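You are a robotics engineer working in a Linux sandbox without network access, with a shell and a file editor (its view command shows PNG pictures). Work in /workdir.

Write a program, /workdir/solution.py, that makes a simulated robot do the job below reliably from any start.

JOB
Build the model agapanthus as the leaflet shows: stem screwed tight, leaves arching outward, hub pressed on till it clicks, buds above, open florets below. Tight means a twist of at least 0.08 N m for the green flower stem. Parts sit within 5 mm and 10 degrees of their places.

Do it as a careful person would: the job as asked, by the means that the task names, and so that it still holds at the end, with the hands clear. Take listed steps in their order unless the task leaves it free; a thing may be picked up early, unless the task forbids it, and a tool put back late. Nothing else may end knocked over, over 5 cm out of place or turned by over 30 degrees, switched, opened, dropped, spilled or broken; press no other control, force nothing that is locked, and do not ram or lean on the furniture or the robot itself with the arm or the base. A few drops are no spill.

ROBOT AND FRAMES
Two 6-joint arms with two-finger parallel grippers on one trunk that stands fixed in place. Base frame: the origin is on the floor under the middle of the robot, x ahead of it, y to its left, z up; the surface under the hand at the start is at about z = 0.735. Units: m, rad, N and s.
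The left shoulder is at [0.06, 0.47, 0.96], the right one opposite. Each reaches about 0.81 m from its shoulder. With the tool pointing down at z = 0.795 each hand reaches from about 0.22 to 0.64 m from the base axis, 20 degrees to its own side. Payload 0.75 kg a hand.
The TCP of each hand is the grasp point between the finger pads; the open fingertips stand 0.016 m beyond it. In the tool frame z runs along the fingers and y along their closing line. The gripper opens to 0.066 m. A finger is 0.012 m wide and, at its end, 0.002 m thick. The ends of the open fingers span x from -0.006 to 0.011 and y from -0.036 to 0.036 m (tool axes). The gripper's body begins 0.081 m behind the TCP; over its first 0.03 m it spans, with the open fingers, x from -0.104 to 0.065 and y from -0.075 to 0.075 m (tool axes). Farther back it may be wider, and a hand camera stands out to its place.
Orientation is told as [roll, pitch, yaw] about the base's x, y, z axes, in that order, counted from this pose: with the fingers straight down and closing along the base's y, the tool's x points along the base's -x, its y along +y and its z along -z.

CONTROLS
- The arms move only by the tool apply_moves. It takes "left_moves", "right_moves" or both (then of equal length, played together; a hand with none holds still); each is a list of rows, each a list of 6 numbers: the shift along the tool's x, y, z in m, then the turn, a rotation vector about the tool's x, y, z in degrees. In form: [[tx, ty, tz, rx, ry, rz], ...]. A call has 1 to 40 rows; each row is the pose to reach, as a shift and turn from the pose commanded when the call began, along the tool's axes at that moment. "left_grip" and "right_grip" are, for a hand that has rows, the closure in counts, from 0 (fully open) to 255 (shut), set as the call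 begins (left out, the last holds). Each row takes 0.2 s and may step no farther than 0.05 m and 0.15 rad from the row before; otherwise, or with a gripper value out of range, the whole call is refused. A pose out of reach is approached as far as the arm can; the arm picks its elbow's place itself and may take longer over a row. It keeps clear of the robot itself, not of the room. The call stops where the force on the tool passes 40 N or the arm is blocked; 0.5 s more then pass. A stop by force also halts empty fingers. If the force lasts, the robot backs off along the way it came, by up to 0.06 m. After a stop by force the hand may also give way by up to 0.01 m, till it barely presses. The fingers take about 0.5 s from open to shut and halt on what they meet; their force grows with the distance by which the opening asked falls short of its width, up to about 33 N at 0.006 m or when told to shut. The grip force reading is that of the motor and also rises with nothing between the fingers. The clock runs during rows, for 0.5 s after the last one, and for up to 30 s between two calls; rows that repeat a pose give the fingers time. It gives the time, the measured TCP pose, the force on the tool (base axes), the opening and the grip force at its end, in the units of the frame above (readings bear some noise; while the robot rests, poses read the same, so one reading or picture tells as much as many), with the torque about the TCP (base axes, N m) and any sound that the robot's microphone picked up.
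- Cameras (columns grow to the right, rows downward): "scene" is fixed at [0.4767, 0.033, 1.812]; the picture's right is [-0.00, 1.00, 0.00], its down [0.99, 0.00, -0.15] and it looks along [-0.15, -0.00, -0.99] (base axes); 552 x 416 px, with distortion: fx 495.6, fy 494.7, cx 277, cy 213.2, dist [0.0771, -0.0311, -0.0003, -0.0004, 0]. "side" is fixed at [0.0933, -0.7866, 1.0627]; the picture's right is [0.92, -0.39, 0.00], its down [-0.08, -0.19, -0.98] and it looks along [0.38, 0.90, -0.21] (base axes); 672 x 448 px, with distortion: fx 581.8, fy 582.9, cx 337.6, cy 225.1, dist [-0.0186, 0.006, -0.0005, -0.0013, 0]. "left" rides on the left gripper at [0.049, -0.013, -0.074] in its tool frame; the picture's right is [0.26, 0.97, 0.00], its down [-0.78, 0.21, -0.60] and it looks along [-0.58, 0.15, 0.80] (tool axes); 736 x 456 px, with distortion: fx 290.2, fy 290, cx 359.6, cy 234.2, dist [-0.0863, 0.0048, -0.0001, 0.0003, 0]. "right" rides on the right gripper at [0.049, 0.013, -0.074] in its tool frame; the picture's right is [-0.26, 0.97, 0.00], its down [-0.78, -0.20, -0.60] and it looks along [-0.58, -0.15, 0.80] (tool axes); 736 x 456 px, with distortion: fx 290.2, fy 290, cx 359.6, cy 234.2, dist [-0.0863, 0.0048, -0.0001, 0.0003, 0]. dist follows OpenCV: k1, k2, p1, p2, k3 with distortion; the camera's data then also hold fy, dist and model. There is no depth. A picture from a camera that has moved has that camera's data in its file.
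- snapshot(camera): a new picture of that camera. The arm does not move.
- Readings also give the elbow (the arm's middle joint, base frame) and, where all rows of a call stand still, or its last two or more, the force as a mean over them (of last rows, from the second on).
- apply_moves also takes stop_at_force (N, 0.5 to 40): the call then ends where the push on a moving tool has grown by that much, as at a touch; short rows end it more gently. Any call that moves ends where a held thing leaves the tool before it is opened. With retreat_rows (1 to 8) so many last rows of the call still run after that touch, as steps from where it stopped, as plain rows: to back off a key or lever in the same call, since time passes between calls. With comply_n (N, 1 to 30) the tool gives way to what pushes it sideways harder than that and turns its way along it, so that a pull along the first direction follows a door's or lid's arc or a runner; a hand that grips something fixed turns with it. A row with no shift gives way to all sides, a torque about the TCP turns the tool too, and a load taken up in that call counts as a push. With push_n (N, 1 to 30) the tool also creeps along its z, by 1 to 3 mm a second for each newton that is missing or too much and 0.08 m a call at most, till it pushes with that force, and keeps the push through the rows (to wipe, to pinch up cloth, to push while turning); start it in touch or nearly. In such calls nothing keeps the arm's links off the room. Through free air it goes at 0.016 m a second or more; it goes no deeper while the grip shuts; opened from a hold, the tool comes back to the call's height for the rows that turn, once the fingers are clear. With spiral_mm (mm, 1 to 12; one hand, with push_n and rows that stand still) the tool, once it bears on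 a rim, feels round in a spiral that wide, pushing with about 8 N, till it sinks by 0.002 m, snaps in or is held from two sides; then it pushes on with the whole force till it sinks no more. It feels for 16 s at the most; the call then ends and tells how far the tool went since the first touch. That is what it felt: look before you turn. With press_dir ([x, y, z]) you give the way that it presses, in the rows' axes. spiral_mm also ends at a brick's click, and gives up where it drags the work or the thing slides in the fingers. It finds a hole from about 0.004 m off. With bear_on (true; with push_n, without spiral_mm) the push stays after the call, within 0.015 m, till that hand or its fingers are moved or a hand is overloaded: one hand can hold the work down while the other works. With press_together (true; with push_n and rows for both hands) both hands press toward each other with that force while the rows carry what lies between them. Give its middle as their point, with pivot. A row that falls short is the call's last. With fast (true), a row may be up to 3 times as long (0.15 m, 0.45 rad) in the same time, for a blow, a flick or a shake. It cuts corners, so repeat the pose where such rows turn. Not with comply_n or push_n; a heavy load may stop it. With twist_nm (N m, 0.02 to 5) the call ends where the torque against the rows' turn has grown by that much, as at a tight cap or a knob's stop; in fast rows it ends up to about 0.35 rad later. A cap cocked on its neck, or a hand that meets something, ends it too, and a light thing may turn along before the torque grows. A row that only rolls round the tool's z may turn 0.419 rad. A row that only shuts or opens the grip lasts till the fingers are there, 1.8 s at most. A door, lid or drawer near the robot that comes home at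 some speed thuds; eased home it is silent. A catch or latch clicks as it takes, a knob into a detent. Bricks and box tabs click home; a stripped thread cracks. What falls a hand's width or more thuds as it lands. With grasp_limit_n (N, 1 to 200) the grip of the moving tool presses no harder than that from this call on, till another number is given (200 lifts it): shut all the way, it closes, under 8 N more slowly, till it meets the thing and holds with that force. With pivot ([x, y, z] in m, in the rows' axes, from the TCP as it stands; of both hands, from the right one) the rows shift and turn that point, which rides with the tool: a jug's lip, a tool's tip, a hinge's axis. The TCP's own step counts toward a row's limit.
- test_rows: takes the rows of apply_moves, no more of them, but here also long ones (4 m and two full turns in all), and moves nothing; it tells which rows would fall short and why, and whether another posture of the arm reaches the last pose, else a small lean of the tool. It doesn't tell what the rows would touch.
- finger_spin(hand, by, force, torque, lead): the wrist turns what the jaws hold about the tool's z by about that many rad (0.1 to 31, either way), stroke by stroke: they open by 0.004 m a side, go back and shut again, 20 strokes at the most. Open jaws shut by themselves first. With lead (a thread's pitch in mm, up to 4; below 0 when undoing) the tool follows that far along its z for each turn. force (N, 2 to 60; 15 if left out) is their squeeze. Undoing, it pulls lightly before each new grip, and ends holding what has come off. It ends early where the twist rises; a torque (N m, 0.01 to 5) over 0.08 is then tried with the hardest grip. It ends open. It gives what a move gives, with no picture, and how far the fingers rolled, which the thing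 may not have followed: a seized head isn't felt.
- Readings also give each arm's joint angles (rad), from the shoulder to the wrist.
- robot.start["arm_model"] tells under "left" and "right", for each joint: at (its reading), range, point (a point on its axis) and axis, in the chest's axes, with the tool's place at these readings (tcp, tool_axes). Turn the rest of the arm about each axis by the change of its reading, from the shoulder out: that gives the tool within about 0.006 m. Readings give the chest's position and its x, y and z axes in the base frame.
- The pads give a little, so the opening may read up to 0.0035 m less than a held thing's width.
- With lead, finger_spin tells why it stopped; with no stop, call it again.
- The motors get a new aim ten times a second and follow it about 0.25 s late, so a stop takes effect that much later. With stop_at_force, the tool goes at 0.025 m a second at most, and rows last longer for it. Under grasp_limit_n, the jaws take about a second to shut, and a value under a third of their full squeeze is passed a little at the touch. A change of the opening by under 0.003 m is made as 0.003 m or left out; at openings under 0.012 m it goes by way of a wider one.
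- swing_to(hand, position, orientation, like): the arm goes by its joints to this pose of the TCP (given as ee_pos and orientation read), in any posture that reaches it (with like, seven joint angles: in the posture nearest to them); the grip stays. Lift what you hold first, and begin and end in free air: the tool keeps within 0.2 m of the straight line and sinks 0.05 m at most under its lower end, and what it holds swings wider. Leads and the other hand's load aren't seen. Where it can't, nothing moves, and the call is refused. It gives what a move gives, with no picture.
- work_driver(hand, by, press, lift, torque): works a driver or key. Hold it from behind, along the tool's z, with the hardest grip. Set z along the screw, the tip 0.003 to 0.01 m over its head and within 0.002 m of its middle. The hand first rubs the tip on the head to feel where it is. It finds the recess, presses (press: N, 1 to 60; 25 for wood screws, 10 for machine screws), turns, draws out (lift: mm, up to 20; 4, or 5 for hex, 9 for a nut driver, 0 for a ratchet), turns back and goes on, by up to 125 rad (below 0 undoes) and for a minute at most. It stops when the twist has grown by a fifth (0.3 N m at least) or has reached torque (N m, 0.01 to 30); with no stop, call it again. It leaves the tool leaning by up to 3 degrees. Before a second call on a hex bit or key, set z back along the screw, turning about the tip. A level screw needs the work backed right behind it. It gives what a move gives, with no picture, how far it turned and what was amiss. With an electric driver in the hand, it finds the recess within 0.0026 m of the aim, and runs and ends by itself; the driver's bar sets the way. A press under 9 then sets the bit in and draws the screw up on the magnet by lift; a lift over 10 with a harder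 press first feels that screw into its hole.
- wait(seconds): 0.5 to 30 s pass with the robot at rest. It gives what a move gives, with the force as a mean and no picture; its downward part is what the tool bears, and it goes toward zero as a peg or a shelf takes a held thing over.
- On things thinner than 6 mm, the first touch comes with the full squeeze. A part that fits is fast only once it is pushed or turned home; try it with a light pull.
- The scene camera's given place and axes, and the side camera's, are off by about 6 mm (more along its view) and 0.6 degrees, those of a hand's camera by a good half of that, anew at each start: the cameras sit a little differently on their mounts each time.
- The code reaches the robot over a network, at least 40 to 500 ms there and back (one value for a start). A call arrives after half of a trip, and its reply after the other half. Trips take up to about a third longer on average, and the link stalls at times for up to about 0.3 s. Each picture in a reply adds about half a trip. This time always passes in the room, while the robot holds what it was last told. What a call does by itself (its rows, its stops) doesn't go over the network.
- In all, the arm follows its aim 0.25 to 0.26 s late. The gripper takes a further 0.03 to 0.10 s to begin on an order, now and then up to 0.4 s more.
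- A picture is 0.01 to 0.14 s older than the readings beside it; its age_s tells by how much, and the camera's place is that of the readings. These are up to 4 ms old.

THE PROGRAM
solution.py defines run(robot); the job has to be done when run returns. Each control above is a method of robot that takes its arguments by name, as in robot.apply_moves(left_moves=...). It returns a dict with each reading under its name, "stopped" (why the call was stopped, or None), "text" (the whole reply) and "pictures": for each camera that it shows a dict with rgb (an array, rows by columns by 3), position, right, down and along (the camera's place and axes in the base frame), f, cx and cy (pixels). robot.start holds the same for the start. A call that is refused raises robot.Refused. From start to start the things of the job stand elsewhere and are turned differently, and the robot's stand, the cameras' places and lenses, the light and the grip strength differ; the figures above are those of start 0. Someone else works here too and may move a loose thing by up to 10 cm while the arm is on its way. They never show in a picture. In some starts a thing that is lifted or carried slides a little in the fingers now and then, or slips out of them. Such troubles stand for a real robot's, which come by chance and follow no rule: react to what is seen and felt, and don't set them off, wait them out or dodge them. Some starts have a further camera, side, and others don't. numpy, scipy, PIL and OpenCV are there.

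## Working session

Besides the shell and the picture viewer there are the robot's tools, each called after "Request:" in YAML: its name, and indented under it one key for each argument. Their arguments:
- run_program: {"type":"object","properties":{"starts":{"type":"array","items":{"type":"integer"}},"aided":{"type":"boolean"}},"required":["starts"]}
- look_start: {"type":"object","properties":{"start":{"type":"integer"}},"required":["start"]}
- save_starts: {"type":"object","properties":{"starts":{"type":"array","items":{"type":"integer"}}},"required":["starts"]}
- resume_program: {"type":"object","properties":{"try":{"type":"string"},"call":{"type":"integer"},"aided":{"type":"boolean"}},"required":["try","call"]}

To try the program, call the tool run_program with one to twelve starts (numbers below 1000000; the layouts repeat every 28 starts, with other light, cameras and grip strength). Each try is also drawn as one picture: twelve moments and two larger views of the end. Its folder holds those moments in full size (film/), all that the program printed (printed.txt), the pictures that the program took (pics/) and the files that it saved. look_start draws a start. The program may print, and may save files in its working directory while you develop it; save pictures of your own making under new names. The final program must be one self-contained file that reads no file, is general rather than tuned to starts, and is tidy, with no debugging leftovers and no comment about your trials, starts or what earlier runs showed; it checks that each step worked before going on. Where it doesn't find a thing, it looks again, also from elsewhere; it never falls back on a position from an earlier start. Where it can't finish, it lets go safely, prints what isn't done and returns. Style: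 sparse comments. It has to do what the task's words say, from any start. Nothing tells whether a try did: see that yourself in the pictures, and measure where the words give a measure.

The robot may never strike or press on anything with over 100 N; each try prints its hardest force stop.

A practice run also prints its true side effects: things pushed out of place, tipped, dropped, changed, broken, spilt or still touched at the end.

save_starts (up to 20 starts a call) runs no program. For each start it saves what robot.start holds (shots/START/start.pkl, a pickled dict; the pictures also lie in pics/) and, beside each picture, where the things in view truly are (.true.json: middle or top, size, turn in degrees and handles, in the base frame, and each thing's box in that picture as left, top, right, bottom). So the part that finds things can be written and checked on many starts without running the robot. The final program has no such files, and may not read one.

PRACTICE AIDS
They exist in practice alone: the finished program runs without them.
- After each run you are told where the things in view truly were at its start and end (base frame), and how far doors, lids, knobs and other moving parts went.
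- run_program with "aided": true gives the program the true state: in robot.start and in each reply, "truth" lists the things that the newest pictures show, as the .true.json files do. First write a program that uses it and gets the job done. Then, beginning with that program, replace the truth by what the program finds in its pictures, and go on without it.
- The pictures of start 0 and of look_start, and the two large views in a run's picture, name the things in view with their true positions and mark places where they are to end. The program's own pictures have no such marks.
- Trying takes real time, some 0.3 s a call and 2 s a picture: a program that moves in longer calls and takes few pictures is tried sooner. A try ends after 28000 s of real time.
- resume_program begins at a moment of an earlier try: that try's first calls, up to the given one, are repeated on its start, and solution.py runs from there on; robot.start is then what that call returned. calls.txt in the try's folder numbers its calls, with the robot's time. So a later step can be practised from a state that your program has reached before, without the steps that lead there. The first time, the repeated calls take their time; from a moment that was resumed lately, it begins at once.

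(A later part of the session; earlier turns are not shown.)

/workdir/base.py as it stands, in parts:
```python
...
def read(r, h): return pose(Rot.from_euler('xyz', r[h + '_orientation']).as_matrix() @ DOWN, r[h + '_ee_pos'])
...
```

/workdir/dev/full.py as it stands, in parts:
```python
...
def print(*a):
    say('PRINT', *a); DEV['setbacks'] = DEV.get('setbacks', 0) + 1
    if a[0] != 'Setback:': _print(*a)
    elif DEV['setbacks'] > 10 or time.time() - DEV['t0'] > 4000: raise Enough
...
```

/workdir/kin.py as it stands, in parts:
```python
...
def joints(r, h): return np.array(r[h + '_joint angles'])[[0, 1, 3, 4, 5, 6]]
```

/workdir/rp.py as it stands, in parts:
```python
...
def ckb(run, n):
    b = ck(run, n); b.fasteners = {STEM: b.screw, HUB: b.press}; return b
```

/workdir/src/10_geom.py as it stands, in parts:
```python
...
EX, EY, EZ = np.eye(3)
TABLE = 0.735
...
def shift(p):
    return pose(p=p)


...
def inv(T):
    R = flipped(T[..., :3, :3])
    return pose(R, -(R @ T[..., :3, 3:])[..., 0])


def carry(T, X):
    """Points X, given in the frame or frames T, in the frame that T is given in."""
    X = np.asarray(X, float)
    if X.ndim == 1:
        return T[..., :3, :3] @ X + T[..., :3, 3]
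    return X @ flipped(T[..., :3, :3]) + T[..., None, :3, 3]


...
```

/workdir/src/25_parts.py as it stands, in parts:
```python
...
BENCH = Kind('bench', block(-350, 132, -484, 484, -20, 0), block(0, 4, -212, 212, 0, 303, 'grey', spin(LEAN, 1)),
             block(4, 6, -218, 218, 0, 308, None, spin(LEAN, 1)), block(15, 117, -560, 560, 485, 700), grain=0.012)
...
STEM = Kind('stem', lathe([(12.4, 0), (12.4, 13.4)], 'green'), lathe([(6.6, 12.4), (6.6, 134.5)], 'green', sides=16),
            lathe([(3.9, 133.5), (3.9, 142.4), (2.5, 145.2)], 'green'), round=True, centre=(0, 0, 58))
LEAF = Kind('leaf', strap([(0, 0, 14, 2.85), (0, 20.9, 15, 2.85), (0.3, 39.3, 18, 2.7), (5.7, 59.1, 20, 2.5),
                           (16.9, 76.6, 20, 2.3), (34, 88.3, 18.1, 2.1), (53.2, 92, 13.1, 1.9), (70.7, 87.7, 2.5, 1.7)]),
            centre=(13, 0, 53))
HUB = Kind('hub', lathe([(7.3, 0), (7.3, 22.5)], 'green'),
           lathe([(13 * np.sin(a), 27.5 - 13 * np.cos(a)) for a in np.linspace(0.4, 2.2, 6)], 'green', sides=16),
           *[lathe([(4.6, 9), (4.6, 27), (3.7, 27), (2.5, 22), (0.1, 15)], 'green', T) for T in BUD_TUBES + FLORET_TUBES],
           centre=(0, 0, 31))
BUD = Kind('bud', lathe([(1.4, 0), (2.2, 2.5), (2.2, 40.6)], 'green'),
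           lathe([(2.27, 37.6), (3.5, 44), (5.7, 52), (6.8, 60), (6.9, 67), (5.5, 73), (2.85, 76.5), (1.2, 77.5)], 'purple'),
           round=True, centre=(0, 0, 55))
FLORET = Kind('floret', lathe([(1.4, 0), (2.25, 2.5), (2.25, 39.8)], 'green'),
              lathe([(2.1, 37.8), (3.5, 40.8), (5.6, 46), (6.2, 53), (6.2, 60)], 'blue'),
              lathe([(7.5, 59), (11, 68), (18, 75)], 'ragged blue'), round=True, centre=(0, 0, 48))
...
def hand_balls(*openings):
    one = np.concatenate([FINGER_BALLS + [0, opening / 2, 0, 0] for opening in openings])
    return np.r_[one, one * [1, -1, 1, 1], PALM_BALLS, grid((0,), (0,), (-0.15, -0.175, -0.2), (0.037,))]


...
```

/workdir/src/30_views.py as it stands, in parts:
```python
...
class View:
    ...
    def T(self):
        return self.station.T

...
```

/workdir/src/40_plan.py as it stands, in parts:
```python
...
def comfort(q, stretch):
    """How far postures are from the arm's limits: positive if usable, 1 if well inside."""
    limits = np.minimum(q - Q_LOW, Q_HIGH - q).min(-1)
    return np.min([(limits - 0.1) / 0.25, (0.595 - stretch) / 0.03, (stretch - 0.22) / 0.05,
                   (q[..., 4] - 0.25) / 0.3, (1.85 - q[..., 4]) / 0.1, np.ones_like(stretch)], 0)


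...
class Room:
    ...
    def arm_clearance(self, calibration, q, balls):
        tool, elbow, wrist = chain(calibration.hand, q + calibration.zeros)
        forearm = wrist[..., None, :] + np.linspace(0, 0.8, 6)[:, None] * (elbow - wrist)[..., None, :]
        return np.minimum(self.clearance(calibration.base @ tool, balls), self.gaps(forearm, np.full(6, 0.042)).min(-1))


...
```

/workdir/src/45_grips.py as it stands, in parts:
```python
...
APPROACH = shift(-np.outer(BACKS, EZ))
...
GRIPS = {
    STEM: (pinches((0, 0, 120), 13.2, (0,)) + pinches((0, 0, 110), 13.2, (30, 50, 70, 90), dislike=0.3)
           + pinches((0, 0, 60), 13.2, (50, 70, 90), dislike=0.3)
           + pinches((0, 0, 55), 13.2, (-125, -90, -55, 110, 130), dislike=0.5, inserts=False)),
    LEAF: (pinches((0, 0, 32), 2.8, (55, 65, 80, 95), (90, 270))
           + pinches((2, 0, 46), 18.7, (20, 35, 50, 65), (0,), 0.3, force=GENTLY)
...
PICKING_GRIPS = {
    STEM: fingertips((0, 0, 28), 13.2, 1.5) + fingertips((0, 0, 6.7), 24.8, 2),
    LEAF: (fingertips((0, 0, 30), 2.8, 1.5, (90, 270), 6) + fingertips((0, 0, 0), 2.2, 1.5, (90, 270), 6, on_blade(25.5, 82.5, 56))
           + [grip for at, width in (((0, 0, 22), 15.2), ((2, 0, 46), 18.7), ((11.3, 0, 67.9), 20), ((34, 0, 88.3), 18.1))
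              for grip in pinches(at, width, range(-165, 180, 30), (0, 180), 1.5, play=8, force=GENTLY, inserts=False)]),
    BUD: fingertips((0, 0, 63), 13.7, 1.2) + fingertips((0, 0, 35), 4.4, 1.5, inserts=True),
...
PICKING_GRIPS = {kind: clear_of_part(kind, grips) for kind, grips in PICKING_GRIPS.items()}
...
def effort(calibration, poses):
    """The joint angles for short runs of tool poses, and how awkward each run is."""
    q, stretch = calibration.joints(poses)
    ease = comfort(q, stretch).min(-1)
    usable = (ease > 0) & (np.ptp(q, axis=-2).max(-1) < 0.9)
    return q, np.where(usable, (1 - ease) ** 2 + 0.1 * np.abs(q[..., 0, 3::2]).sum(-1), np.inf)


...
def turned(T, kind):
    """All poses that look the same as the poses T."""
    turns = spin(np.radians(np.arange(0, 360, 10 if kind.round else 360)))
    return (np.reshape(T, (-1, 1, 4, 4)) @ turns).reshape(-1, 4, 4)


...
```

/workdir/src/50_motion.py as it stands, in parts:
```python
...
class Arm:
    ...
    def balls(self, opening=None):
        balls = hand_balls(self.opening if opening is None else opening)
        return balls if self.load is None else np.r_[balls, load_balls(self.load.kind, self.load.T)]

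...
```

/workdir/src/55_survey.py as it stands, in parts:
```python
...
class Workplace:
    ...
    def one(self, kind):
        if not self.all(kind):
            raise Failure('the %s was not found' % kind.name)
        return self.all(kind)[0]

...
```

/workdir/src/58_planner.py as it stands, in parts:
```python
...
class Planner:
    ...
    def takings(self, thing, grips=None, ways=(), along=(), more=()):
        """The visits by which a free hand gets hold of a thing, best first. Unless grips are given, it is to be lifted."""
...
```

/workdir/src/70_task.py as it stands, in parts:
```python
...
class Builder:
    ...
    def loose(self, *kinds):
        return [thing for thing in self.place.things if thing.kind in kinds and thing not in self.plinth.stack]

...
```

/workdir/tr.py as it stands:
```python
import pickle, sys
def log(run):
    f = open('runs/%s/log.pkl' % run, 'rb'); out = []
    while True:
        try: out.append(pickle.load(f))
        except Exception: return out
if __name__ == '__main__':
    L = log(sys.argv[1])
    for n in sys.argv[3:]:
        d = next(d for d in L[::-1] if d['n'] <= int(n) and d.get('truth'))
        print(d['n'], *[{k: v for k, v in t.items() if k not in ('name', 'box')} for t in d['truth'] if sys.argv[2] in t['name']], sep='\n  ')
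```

```bash
cd /workdir && cat t34.py; cat > t66.py <<'E'
# why no takings for the loose part at a checkpoint
from rp import *
exec(compile(open('dev/log.py').read(), 'log', 'exec')) if 'state' not in globals() else None
run, n, kind = sys.argv[1], int(sys.argv[2]), {'bud': BUD, 'floret': FLORET, 'leaf': LEAF, 'hub': HUB, 'stem': STEM}[sys.argv[3]]
b = ckb(run, n)
for t in b.loose(kind):
    if b.planner.takings(t): continue
    print(t.centre, t.T[:3, 2], 'bench frame', carry(inv(b.place.one(BENCH).T), t.centre), 'wall', b.place.to_wall)
    room = b.place.room(without=[t])
    for arm in b.arms.values():
        rows = []
        for k, g in enumerate(GRIPS[kind] + PICKING_GRIPS.get(kind, [])):
            at = (turned(t.T, kind) @ g.tool)[:, None]; runs = np.concatenate([at @ APPROACH, shift(np.outer((0.02, 0.04), EZ)) @ at], 1)
            q, c = effort(arm.calibration, runs); balls = hand_balls(g.opening, g.width)
            floor = (carry(at[:, 0], balls[:, :3])[..., 2] - balls[:, 3]).min(1) - TABLE
            gaps = room.arm_clearance(arm.calibration, q, balls).min(-1); ease = comfort(*arm.calibration.joints(runs)).min(-1)
            rows += [(k, j, floor[j], gaps[j], ease[j], *at[j, 0, :3, 2]) for j in range(len(at))]
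        R = np.array(rows); print(arm.hand, 'n', len(R), 'over table', (R[:, 2] > 0).sum(), 'clear', (R[:, 3] > 0).sum(), 'reach', (R[:, 4] > 0).sum(), 'reach&over', ((R[:, 4] > 0) & (R[:, 2] > 0)).sum())
        print(R[np.argsort(-np.minimum(R[:, 3] * 30, R[:, 4]))[:5]].round(3))
E
python t66.py 041_start46 917 bud; python t66.py 041_start51 590 hub
```

```text
# dropped parts: can they be taken and planned?
from rp import *
run = sys.argv[1]; rng = np.random.default_rng(1)
for name, kind, k in (('stem0', STEM, 0), ('leaf', LEAF, -1), ('hub', HUB, 0), ('bud', BUD, 3), ('floret', FLORET, 3)):
    if kind.name not in sys.argv[2]: continue
    f = sorted(glob.glob('runs/%s/d/%s*' % (run, name)), key=lambda f: int(f[:-4].split('_')[-1]))[k]
    b = rebuilt(undump(f)); seat = b.due()[0]; t = b.loose(kind)[0]; out = Counter(); bad = []; t0 = time.time()
    if kind is STEM: b.plinth.move(undump(glob.glob('runs/%s/d/hub*' % run)[0]).plinth.T)
    tree = cKDTree(cloud_of(standing(b.place.things[1:], t)))
    while sum(out.values()) < 30:
        r = rng.integers(len(kind.rests)); T = spin(rng.uniform(0, 7)) @ kind.rests[r]
        t.T = shift(carry(b.place.one(BENCH).T, rng.uniform([-0.32, -0.3, 0], [-0.05, 0.25, 0])) - carry(T, kind.centre) * [1, 1, 0]) @ T
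        gap = tree.query(carry(t.T, t.mesh.skin))[0].min()
        if gap < 0.003: continue
        res = 'ok' if b.planner.plan([t], seat)[1] else 'noplan' if b.planner.takings(t) else 'notake'
        if res == 'notake':
            class Done(Exception): pass
            def stop(*a): raise Done(sys._getframe(1).f_locals['way'])
            b.handler.approach = stop; T0 = t.T
            for n in range(3):
                try: b.handler.shove(t)
                except Done as d:
                    t.T = shift(d.args[0]) @ t.T
                    if b.planner.takings(t): res = 'sh%d' % (n + 1); break
            t.T = T0
        out[res] += 1
        if res[0] == 'n': bad.append('%s%s z%.1f g%d' % (res[2], (t.centre[:2] * 100).round().astype(int), t.T[2, 2], gap * 1e3))
    print(run[9:], kind.name, len(kind.rests), dict(out), '%.1fs' % ((time.time() - t0) / 30), *bad[:12])
[0.2679 0.157  0.7403] [ 0.9324 -0.2866  0.2201] bench frame [-0.3435  0.0908  0.0053] wall 0.115
left n 1512 over table 41 clear 1 reach 484 reach&over 35
[[17.     2.    -0.002 -0.002  0.535  0.022 -0.562 -0.827]
 [17.     3.    -0.001 -0.001 -0.105  0.085 -0.419 -0.904]
 [17.     1.    -0.004 -0.004  1.    -0.041 -0.688 -0.724]
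 [18.     1.    -0.004 -0.004  0.041  0.202 -0.739 -0.643]
 [37.    24.    -0.003 -0.005  1.    -0.001  0.14  -0.99 ]]
right n 1512 over table 41 clear 0 reach 86 reach&over 0
[[37.    26.    -0.005 -0.008  0.171  0.071  0.452 -0.889]
 [ 3.     8.    -0.009 -0.009  0.145  0.157  0.435 -0.887]
 [36.    26.    -0.006 -0.009 -0.131 -0.186  0.482 -0.856]
 [24.    26.    -0.002 -0.01   0.214  0.324  0.391 -0.862]
 [37.    27.    -0.006 -0.01   0.272  0.093  0.593 -0.8  ]]
[ 0.7448 -0.3047  0.7526] [-0.0492 -0.9229  0.3818] bench frame [ 0.0771 -0.3656  0.0175] wall 0.115
left n 55 over table 6 clear 4 reach 0 reach&over 0
[[41.     0.    -0.084 -0.039 -8.31   0.566 -0.818  0.102]
 [31.     0.    -0.059 -0.039 -8.335  0.866 -0.478 -0.148]
 [19.     0.    -0.042 -0.032 -8.402  0.852 -0.506 -0.132]
 [40.     0.    -0.037 -0.038 -8.495  0.322 -0.927 -0.192]
 [30.     0.    -0.006 -0.033 -8.602  0.51  -0.637 -0.578]]
right n 55 over table 6 clear 13 reach 3 reach&over 0
[[15.     0.    -0.    -0.     0.029  0.605  0.633 -0.483]
 [16.     0.    -0.003 -0.003  0.388  0.77   0.432 -0.469]
 [17.     0.    -0.012 -0.012  0.414  0.908  0.121 -0.4  ]
 [18.     0.    -0.026 -0.026 -0.006  0.937 -0.205 -0.283]
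 [19.     0.    -0.042 -0.042 -0.952  0.852 -0.506 -0.132]]
```

```bash
cd /workdir && ls && wc -l src/*.py
```

```text
base.py
build.py
cal13.pkl
dev
dry.py
e_.py
ed.py
fin.py
fitkin.py
fits.py
hit.py
ins.py
kin.py
last.py
ld.py
mem.txt
mock.py
mont.py
mv.py
o1.txt
o2.txt
off.py
p1.py
par_new.pkl
pc.py
pics
plot.py
probe_common.py
rp.py
runs
sfit.py
sfm.py
shapes0.py
shots
solution.py
src
src_031
src_033
src_034
src_035
src_036
src_039
src_040
src_041
st.py
start0
sv.py
sv.sh
syn.py
t1.py
t10.py
t11.py
t12.py
t13.py
t14.py
t15.py
t16.py
t17.py
t18.py
t19.py
t2.py
t20.py
t21.py
t22.py
t23.py
t24.py
t25.py
t26.py
t3.py
t30.py
t31.py
t32.py
t33.py
t34.py
t35.py
t36.py
t37.py
t38.py
t39.py
t4.py
t40.py
t41.py
t42.py
t43.py
t44.py
t45.py
t46.py
t47.py
t48.py
t49.py
t5.py
t50.py
t51.py
t52.py
t53.py
t54.py
t55.py
t56.py
t57.py
t58.py
t59.py
t6.py
t60.py
t61.py
t62.py
t63.py
t64.py
t65.py
t66.py
t7.py
t8.py
t9.py
tab.py
tl.py
top.py
tr.py
v
   232 src/10_geom.py
   113 src/20_shapes.py
   148 src/25_parts.py
   262 src/30_views.py
   161 src/35_fit.py
   228 src/37_find.py
   150 src/40_plan.py
   109 src/45_grips.py
   200 src/50_motion.py
   232 src/55_survey.py
   116 src/58_planner.py
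   349 src/60_handle.py
   282 src/70_task.py
  2582 total
```

```bash
cd /workdir && cat src/60_handle.py
```

```text
# ---------------------------------------------------------------- handling

AT_REST = np.array([0.03, 0.03, 0.03, 0.002, 0.002, 0.0005])
UPRIGHT = np.array([0.002, 0.002, 0.03, 0.002, 0.002, 0.0005])
IN_HAND = np.array([0.03, 0.15, 0.03, 0.005, 0.001, 0.005])
SEATED = np.array([0.04, 0.04, 0.04, 0.0005, 0.0005, 0.0005])
TOPS = {BENCH: ((-0.325, -0.45, 0), (0, 0.45, 0)), BOARD: ((-0.095, -0.125, 0.0246), (0.095, 0.125, 0.0246))}


class Seat:
    """Where a part belongs: its equally good poses on its base, how deep it goes in, how much of that takes force,
    and how far it can lean there."""

    def __init__(self, kind, base, poses, depth, tight=0.0, play=0.0):
        self.name, self.kind, self.base, self.depth, self.tight, self.play = kind.name, kind, base, depth, tight, play
        self.local = turned(poses, kind)
        self.part, self.poor_lookouts = None, []

    @property
    def poses(self):
        return self.base.T @ self.local

    @property
    def T(self):
        return self.base.T @ self.local[0]

    def offset(self, T):
        """How far a part at the pose T is from home: aside, along the axis, and turned."""
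        local = inv(self.poses) @ T
        turn = angle(local[0, :3, 2], EZ) if self.kind.round else norm(rotvec(local[:, :3, :3]), axis=1).min()
        return norm(local[0, :2, 3]), local[0, 2, 3], turn

    def rests(self):
        """The poses that a loosely fitting part may lean into."""
        leans = self.play * np.r_[axis_rot(2, np.radians(np.arange(0, 360, 20)))[..., 0], [0 * EX]]
        poses = self.T @ shift(self.depth / 2 * EZ) @ pose(rot(leans)) @ shift(-self.depth / 2 * EZ)
        heights = carry(poses, self.kind.centre)[:, 2]
        return poses[heights < heights.min() + (0.001 if np.ptp(heights) < 0.001 else 0.0002)]

    def holds(self, thing):
        aside, height, turn = self.offset(thing.T)
        return aside < 0.003 and -0.004 < height < self.tight + 0.003 and turn < (0.155 if self.play else 0.21)

    def fill(self, thing):
        self.part = thing
        self.base.riders += (thing,)

    def vacate(self):
        self.base.riders = tuple(rider for rider in self.base.riders if rider is not self.part)
        self.part = None


class Handler:
    """Takes parts up and brings them to their seats, under the eyes of both hands."""

    def __init__(self, place):
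        self.place, self.body, self.rig, self.arms, self.rng = place, place.body, place.rig, place.arms, place.rng
        self.planner = Planner(place)

    def where(self, thing):
        return self.arms[thing.holder].tool @ thing.T if thing.holder else thing.T

    def fit(self, spreads, views, reaches):
        """Fits things to views, the last of which shows the arms as they stand."""
        flowers = [rider for thing in spreads if thing.kind is HUB for rider in thing.riders]
        outlines = fit(self.rig, spreads, views, self.place.things, reaches, guides=flowers)
        for arm in self.arms.values():
            arm.correction = views[-1].stations[arm.hand].tool @ inv(arm.calibration.tool(arm.q))
        return outlines

    def measure(self, spreads, views):
        """Brings the poses of things up to date, or tells which of them is gone."""
        before = {thing: thing.T for thing in self.place.things}
        for reaches in ((10, 5, 3, 2), (28, 14, 7, 4, 2)):
            outlines = self.fit(spreads, views, reaches)
            doubtful = [thing for thing in spreads if agreement(outlines[thing]) < (0.55 if reaches[0] < 20 else 0.4)]
            if not doubtful:
                return
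            for thing, T in before.items():
                thing.T = T
            for thing in doubtful:
                if thing.holder and reaches[0] < 20:
                    self.find_load(self.arms[thing.holder], views[-2:])
        raise Lost(doubtful[-1])

    def find_load(self, arm, views):
        """Measures how the load lies between the pads, where it may have slid and swung."""
        thing, results = arm.load, []
        if arm.opening < SHUT:
            raise Lost(thing)

        def guesses(starts):
            yield starts[0]
            slips = self.rng.normal(size=(2000, 3)) * [0.005, 0.3, 0.005] * self.rng.uniform(0.1, 2, (2000, 1))
            poses = shift(PAD) @ spin(slips[:, 1], 1) @ shift(slips * [1, 0, 1] - PAD) @ self.rng.choice(starts, 2000)
            colours = Colours(views, [other for other in self.place.things if other is not thing])
            poses = poses[np.argsort(-colours.likeness(thing.kind, views[-1].stations[arm.hand].tool @ poses, views))[:30]]
            yield from poses[spread_out(carry(poses, thing.mesh.probes[thing.kind.hue]).reshape(30, -1), 6)]

        for thing.T in guesses([thing.T, inv(thing.tool_for(arm.hold))]):
            lines = self.fit({thing: IN_HAND}, views, (24, 12, 6, 3, 2))[thing]
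            found, expected = np.sum([line.tally() for line in lines], 0)
            results.append(((found - 0.3 * expected) * (1 if results else 1.3), agreement(lines), thing.T))
            # In a single view, many wrong swings fit as well as the right one.
            if agreement(lines) > (0.5 if len(views) == len(results) == 1 else 0.8):
                break
        _, score, thing.T = max(results, key=lambda result: result[0])
        if score < 0.35:
            thing.T = inv(thing.tool_for(arm.hold))
            raise Lost(thing)

    def watch(self, arm, mouth, postures, shunned=()):
        """Brings the other hand's camera to where it sees a mouth and what enters it, across the arm's own line of sight."""
        points = carry(mouth, np.r_[grid((-0.007, 0.007), (-0.007, 0.007), (0.001,)), np.outer(np.arange(0.002, 0.04, 0.007), EZ)])
        across = unit(np.cross(mouth[:3, 2], arm.calibration.camera(postures[-1])[:3, 3] - mouth[:3, 3]))
        self.place.aim_camera(arm.other, points, (0.13, 0.3), 0.35 if mouth[2, 3] < TABLE + 0.1 else 0.0, shunned,
                              self.place.room(more=[arm.cloud(q) for q in postures]),
                              standing(self.place.things) + arm.meshes(postures[-1]), across)

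    def narrow(self, arm, opening):
        """Closes an empty hand down to an opening, in a place where nothing gets between its fingers."""
        if opening < arm.opening - 0.001:
            if self.place.room(arm).clearance(arm.tool, hand_balls(*np.arange(opening, arm.opening, 0.008))) < 0.003:
                self.place.park(arm)
            arm.grip(opening)

    def approach(self, arm, thing, grip, views=(), short=0.0):
        """Brings the hand round a thing by sight. If that fails, it backs off."""
        spread = IN_HAND if thing.holder else UPRIGHT if thing.kind is PLINTH else LOOSE if views else AT_REST
        cameras, views = HANDS if thing.holder else [arm.hand], list(views)
        self.narrow(arm, grip.opening)
        postures = arm.calibration.joints(self.where(thing) @ thing.tool_for(grip) @ APPROACH)[0]
        if thing.holder:
            arm.travel(postures[0], self.place.room(arm))
        else:
            self.place.go(arm, postures)
        arm.grip(grip.opening)
        with self.way_back(arm):
            for back, stride in ((0.015, 0.005), (short, 0.002)):
                views += self.body.look(*cameras)
                self.measure({thing: spread}, views)
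                goal = self.where(thing) @ thing.tool_for(grip)
                if thing.holder and Room([cloud_of(arm.other.meshes(arm.other.q))]).clearance(goal, arm.balls()) < 0:
                    raise Failure('the %s has shifted in the hand' % thing.kind.name)
                arm.reach(goal @ shift(-back * EZ), 0.0012, tries=4, stride=stride)

    @contextmanager
    def way_back(self, arm):
        start = arm.tool
        try:
            yield
        except Failure:
            arm.step(start, 0.003)
            raise

    def close(self, arm, thing, grip):
        arm.hold = grip
        arm.grip(0, grasp_limit_n=grip.force)
        if not max(grip.width - 0.007, SHUT) < arm.opening < grip.width + 0.003:
            raise Failure('the fingers missed the %s' % thing.kind.name)

    def bear(self, arm, thing):
        if thing.kind is LEAF:
            thing.squeeze(np.clip((arm.opening + 0.0002) / arm.hold.width, 0.75, 1), arm.hold.tool)
        thing.T, thing.holder, arm.load = inv(thing.tool_for(arm.hold)), arm.hand, thing

    def release(self, arm, rests=()):
        """Opens and draws back so as to stay clear of everything, also of a load that leans into one of some poses."""
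        thing, hold, arm.load, arm.hold = arm.load, arm.hold, None, None
        room, clouds, options = self.place.room(arm), [], []
        if thing:
            thing.T, thing.holder = arm.tool @ thing.T, None
            thing.squeeze(1)
            clouds = [carry(T, thing.mesh.skin) for T in (thing.T, *rests)]
        ways = -unit(grid((-1.2, -0.6, -0.25, 0, 0.25, 0.6, 1.2), (-0.25, 0, 0.25), (1,)))
        runs = arm.tool @ shift(ways[:, None] * np.linspace(0.004, BACKS[0], 7)[:, None])
        part, awkward = Room(clouds, 0), 0.05 * np.minimum(effort(arm.calibration, runs)[1], 30) + 0.1 * angle(ways, -EZ)
        least = max(hold.opening, arm.opening + 0.006 * bool(hold.width))
        for opening in np.arange(least, least + 0.025, 0.006) if hold.width else [least]:
            balls = hand_balls(opening)
            if room.clearance(arm.tool, balls) < min(room.clearance(arm.tool, hand_balls(least)) - 0.0005, 0.003):
                break
            gaps = np.minimum(room.clearance(runs, balls), part.clearance(runs, balls))
            costs = 3 * (ramp(gaps, 0.008, -0.004) ** 2).mean(1) + awkward + 3 * opening
            options.append((costs.min(), opening, costs.argmin()))
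        _, opening, way = min(options)
        arm.grip(opening)
        arm.step(runs[way, -1], 0.004)

    def take(self, thing, visit):
        arm, end_on = visit.arm, thing.T @ shift([-0.2 * EZ, 0.2 * EZ])
        self.planner.tried[thing, arm, key_of(visit.pattern)] += 1
        shunned = [arm.calibration.camera(visit.postures[0]), *end_on]
        views = [] if at_home(thing) else self.place.peek(arm, thing.centre, (0.16, 0.24), 0.45, shunned)
        if views:
            self.measure({thing: AT_REST}, views)
        self.approach(arm, thing, visit.grip, views)
        self.close(arm, thing, visit.grip)
        lifted = shift(0.04 * way_out(thing)) @ arm.tool
        self.bear(arm, thing)
        arm.step(lifted, 0.004)
        self.find_load(arm, self.body.look(arm.hand))

    def hand_over(self, meeting):
        giver, taker, thing = meeting.giver, meeting.giver.other, meeting.giver.load
        self.place.go(giver, meeting.posture)
        self.approach(taker, thing, meeting.grip)
        self.close(taker, thing, meeting.grip)
        giver.load = None
        self.bear(taker, thing)
        self.release(giver)
        self.find_load(taker, self.body.look(*HANDS))

    def sight(self, arm, seat, afresh=False):
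        """Measures the load and its seat in both hands' pictures."""
        views = self.body.look(*HANDS)
        if afresh:
            self.find_load(arm, views)
        self.measure({arm.load: IN_HAND, seat.base: UPRIGHT}, views)
        return seat.offset(self.where(arm.load))

    def sits(self, seat, thing, views):
        """Whether the views show a part in its seat. If they leave a doubt, closer ones are added to them."""
        for closer in (0, 3):
            views += self.place.close_ups(thing.centre, closer, views, lowest=0.1)
            if seat.play:
                colours, rests = Colours(views[-4:], [other for other in self.place.things if other is not thing]), seat.rests()
                thing.T = rests[colours.likeness(thing.kind, rests, views[-4:]).argmax()]
            if self.place.confirm(thing, views, 0.55, SEATED, (6, 3, 2)) and seat.holds(thing):
                return True
        return False

    def insert(self, seat, visit):
        """Sets the load into the mouth of its seat, lets it down, and checks that it sits there once it is let go."""
        arm, thing = visit.arm, visit.arm.load

        def above(height):
            return seat.poses[visit.choice] @ shift(height * EZ) @ inv(thing.T)

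        def enter():
            for gap in (0.007, 0.002, 0.002, 0.002):
                aside, height, _ = self.sight(arm, seat, afresh=gap > 0.002)
                if aside < 0.0007 and height < seat.depth + 0.0035:
                    break
                if self.place.room(arm).clearance(above(seat.tight), hand_balls(arm.opening)) < -0.001:
                    raise Failure('the %s has shifted in the hand' % thing.kind.name)
                arm.reach(above(seat.depth + gap), gap / 5, thing.T[:3, 3], 6)
            heights = [np.inf, np.inf, seat.depth + 0.001]
            while heights[-1] > seat.tight + 0.0008 and heights[-1] < heights[-3] - 0.0008:
                arm.step(above(max(heights[-1] - 0.005, seat.tight - 0.001)), 0.002)
                aside, height, _ = self.sight(arm, seat)
                if aside > 0.002 + 0.15 * (seat.depth - height):
                    break
                heights.append(height)
            else:
                if height < seat.tight + 0.4 * (seat.depth - seat.tight):
                    return True
            arm.step(shift((seat.depth + 0.007 - height) * seat.T[:3, 2]) @ arm.tool)
            return False

        for _ in range(2):
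            self.watch(arm, seat.T @ shift(seat.depth * EZ), visit.postures[::2], seat.poor_lookouts)
            self.measure({seat.base: UPRIGHT}, self.body.look(arm.other.hand))
            if not self.place.go(arm, visit.postures[-1]):
                break
        with self.way_back(arm):
            if not any(enter() for _ in range(4)):
                seat.poor_lookouts.append(arm.other.calibration.camera(arm.other.q))
                raise Failure('the %s does not go into its seat' % seat.name)
        self.release(arm, seat.rests() if seat.play else ())
        if not self.sits(seat, thing, self.body.look(*HANDS)):
            raise Lost(thing)

    def bring(self, thing, seat, step):
        """Carries out a plan from its first step on, planning anew each time the thing is in a new hold."""
        for _ in range(8):
            if step is None:
                self.watch(arm := self.arms[thing.holder], self.where(thing), [arm.q])
                self.find_load(arm, self.body.look(*HANDS))
                step = self.planner.plan([thing], seat)[1]
            if step is None:
                break
            if not thing.holder:
                self.take(thing, step)
            elif isinstance(step, Meeting):
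                self.hand_over(step)
            else:
                return self.insert(seat, step)
            step = self.planner.plan([thing], seat)[1]
        raise Blocked('the %s could not be got into a fitting hold' % seat.name)

    def shove(self, thing):
        """Pushes a part that no grip gets at with the shut fingertips, to where one does. It has to be found again."""
        start, room, options = thing.T, self.place.room(without=[thing]), []
        skin, shut = carry(start, thing.mesh.skin), Grip(shift([-0.003, 0, -0.013]), 0, 0, 200, 0, False)
        itself, proud = Room([skin], 0), skin[skin[:, 2] > skin[:, 2].min() + 0.008]
        for way in axis_rot(2, self.rng.uniform(0, 2 * np.pi, 24))[:, :, 0] * self.rng.uniform(0.02, 0.06, (24, 1)):
            gaps = room.tree.query(proud + np.linspace(0, way, 6)[:, None])[0].min(1)
            line = skin[np.abs(np.cross(unit(way), skin - thing.centre)[:, 2]) < 0.01]
            tips = pose(frame(self.rng.normal(size=(600, 3)) * [0.5, 0.5, 0] - EZ, self.rng.normal(size=(600, 3))),
                        self.rng.choice(line, 600) - 0.008 * unit(way))
            tips = tips[itself.clearance(tips[:, None] @ shut.tool @ APPROACH, hand_balls(0)).min(1) > 0.001]
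            low, high = np.array(TOPS[BENCH]) - carry(inv(self.place.one(BENCH).T), thing.centre + way)
            if len(tips) and gaps.min() >= min(gaps[0], 0.004) and max(*low[:2], -high[1]) < -0.02:
                thing.T = shift(way) @ start
                ease = min([visit.cost + visit.grip.dislike for visit in self.planner.takings(thing)] + [8 + 30 * way[0]])
                thing.T = start
                options += [(Visit(arm, room, shut, tips, [way / 2, way]), way, ease) for arm in self.arms.values() if not arm.load]
        options = [option for option in options if np.isfinite(option[0].cost)]
        if options:
            visit, way, _ = min(options, key=lambda option: option[0].cost + option[2])
            grip = shut._replace(tool=inv(start) @ visit.arm.calibration.tool(visit.postures[2]))
            self.place.park(visit.arm.other)
            self.approach(visit.arm, thing, grip)
            visit.arm.hold = grip
            visit.arm.step(shift(way + 0.005 * unit(way)) @ visit.arm.tool)
            self.release(visit.arm)
            self.place.forget(thing)

    def free_spots(self, clear_of):
        """Points on the table and on the board, and how much room within easy reach there is around each."""
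        bench, spots, spaces = self.place.one(BENCH), [], []
        for top in [bench, *self.place.all(BOARD)]:
            low, high = np.array(TOPS[top.kind])
            local = self.rng.uniform(low, high, (3000, 3))
            others = cKDTree(np.concatenate([cloud_of(standing(set(self.place.things) - {bench, top})), *clear_of])[:, :2])
            spots.append(carry(top.T, local))
            spaces.append(np.min([others.query(spots[-1][:, :2])[0] - 0.01, *(local - low).T[:2], *(high - local).T[:2],
                                  0.6 - np.minimum(*(norm((spots[-1] - shoulder(hand))[:, :2], axis=1) for hand in HANDS))], 0))
        return np.concatenate(spots), np.concatenate(spaces)

    def put_down(self, arm, clear_of=()):
        """Lays the load on a free spot, if possible as it would rest there. It has to be found again."""
        thing, room = arm.load, self.place.room(more=clear_of)
        spots, spaces = self.free_spots(clear_of)
        resting = spin(self.rng.uniform(0, 2 * np.pi, 1500)) @ self.rng.choice(thing.kind.rests, 1500)
        anyhow = pose(Rotation.random(1500, self.rng).as_matrix())
        for parts, share in ((resting, 1), (resting, 0.8), (anyhow, 1), (anyhow, 0.6)):
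            chosen = self.rng.choice(spots[spaces >= share * min(thing.mesh.radius + 0.005, spaces.max())], len(parts))
            offsets = np.c_[carry(parts, thing.mesh.middle)[:, :2], thing.kind.lowest(parts) - 0.002]
            visit = Visit(arm, room, arm.hold._replace(tool=inv(thing.T)), shift(chosen - offsets) @ parts, [0.03 * EZ])
            if np.isfinite(visit.cost):
                self.place.go(arm, visit.postures[::-1])
                arm.step(arm.calibration.tool(visit.postures[-2]))
                self.release(arm)
                return self.place.forget(thing)
        raise Blocked('there is no place to put the %s down' % thing.kind.name)
```

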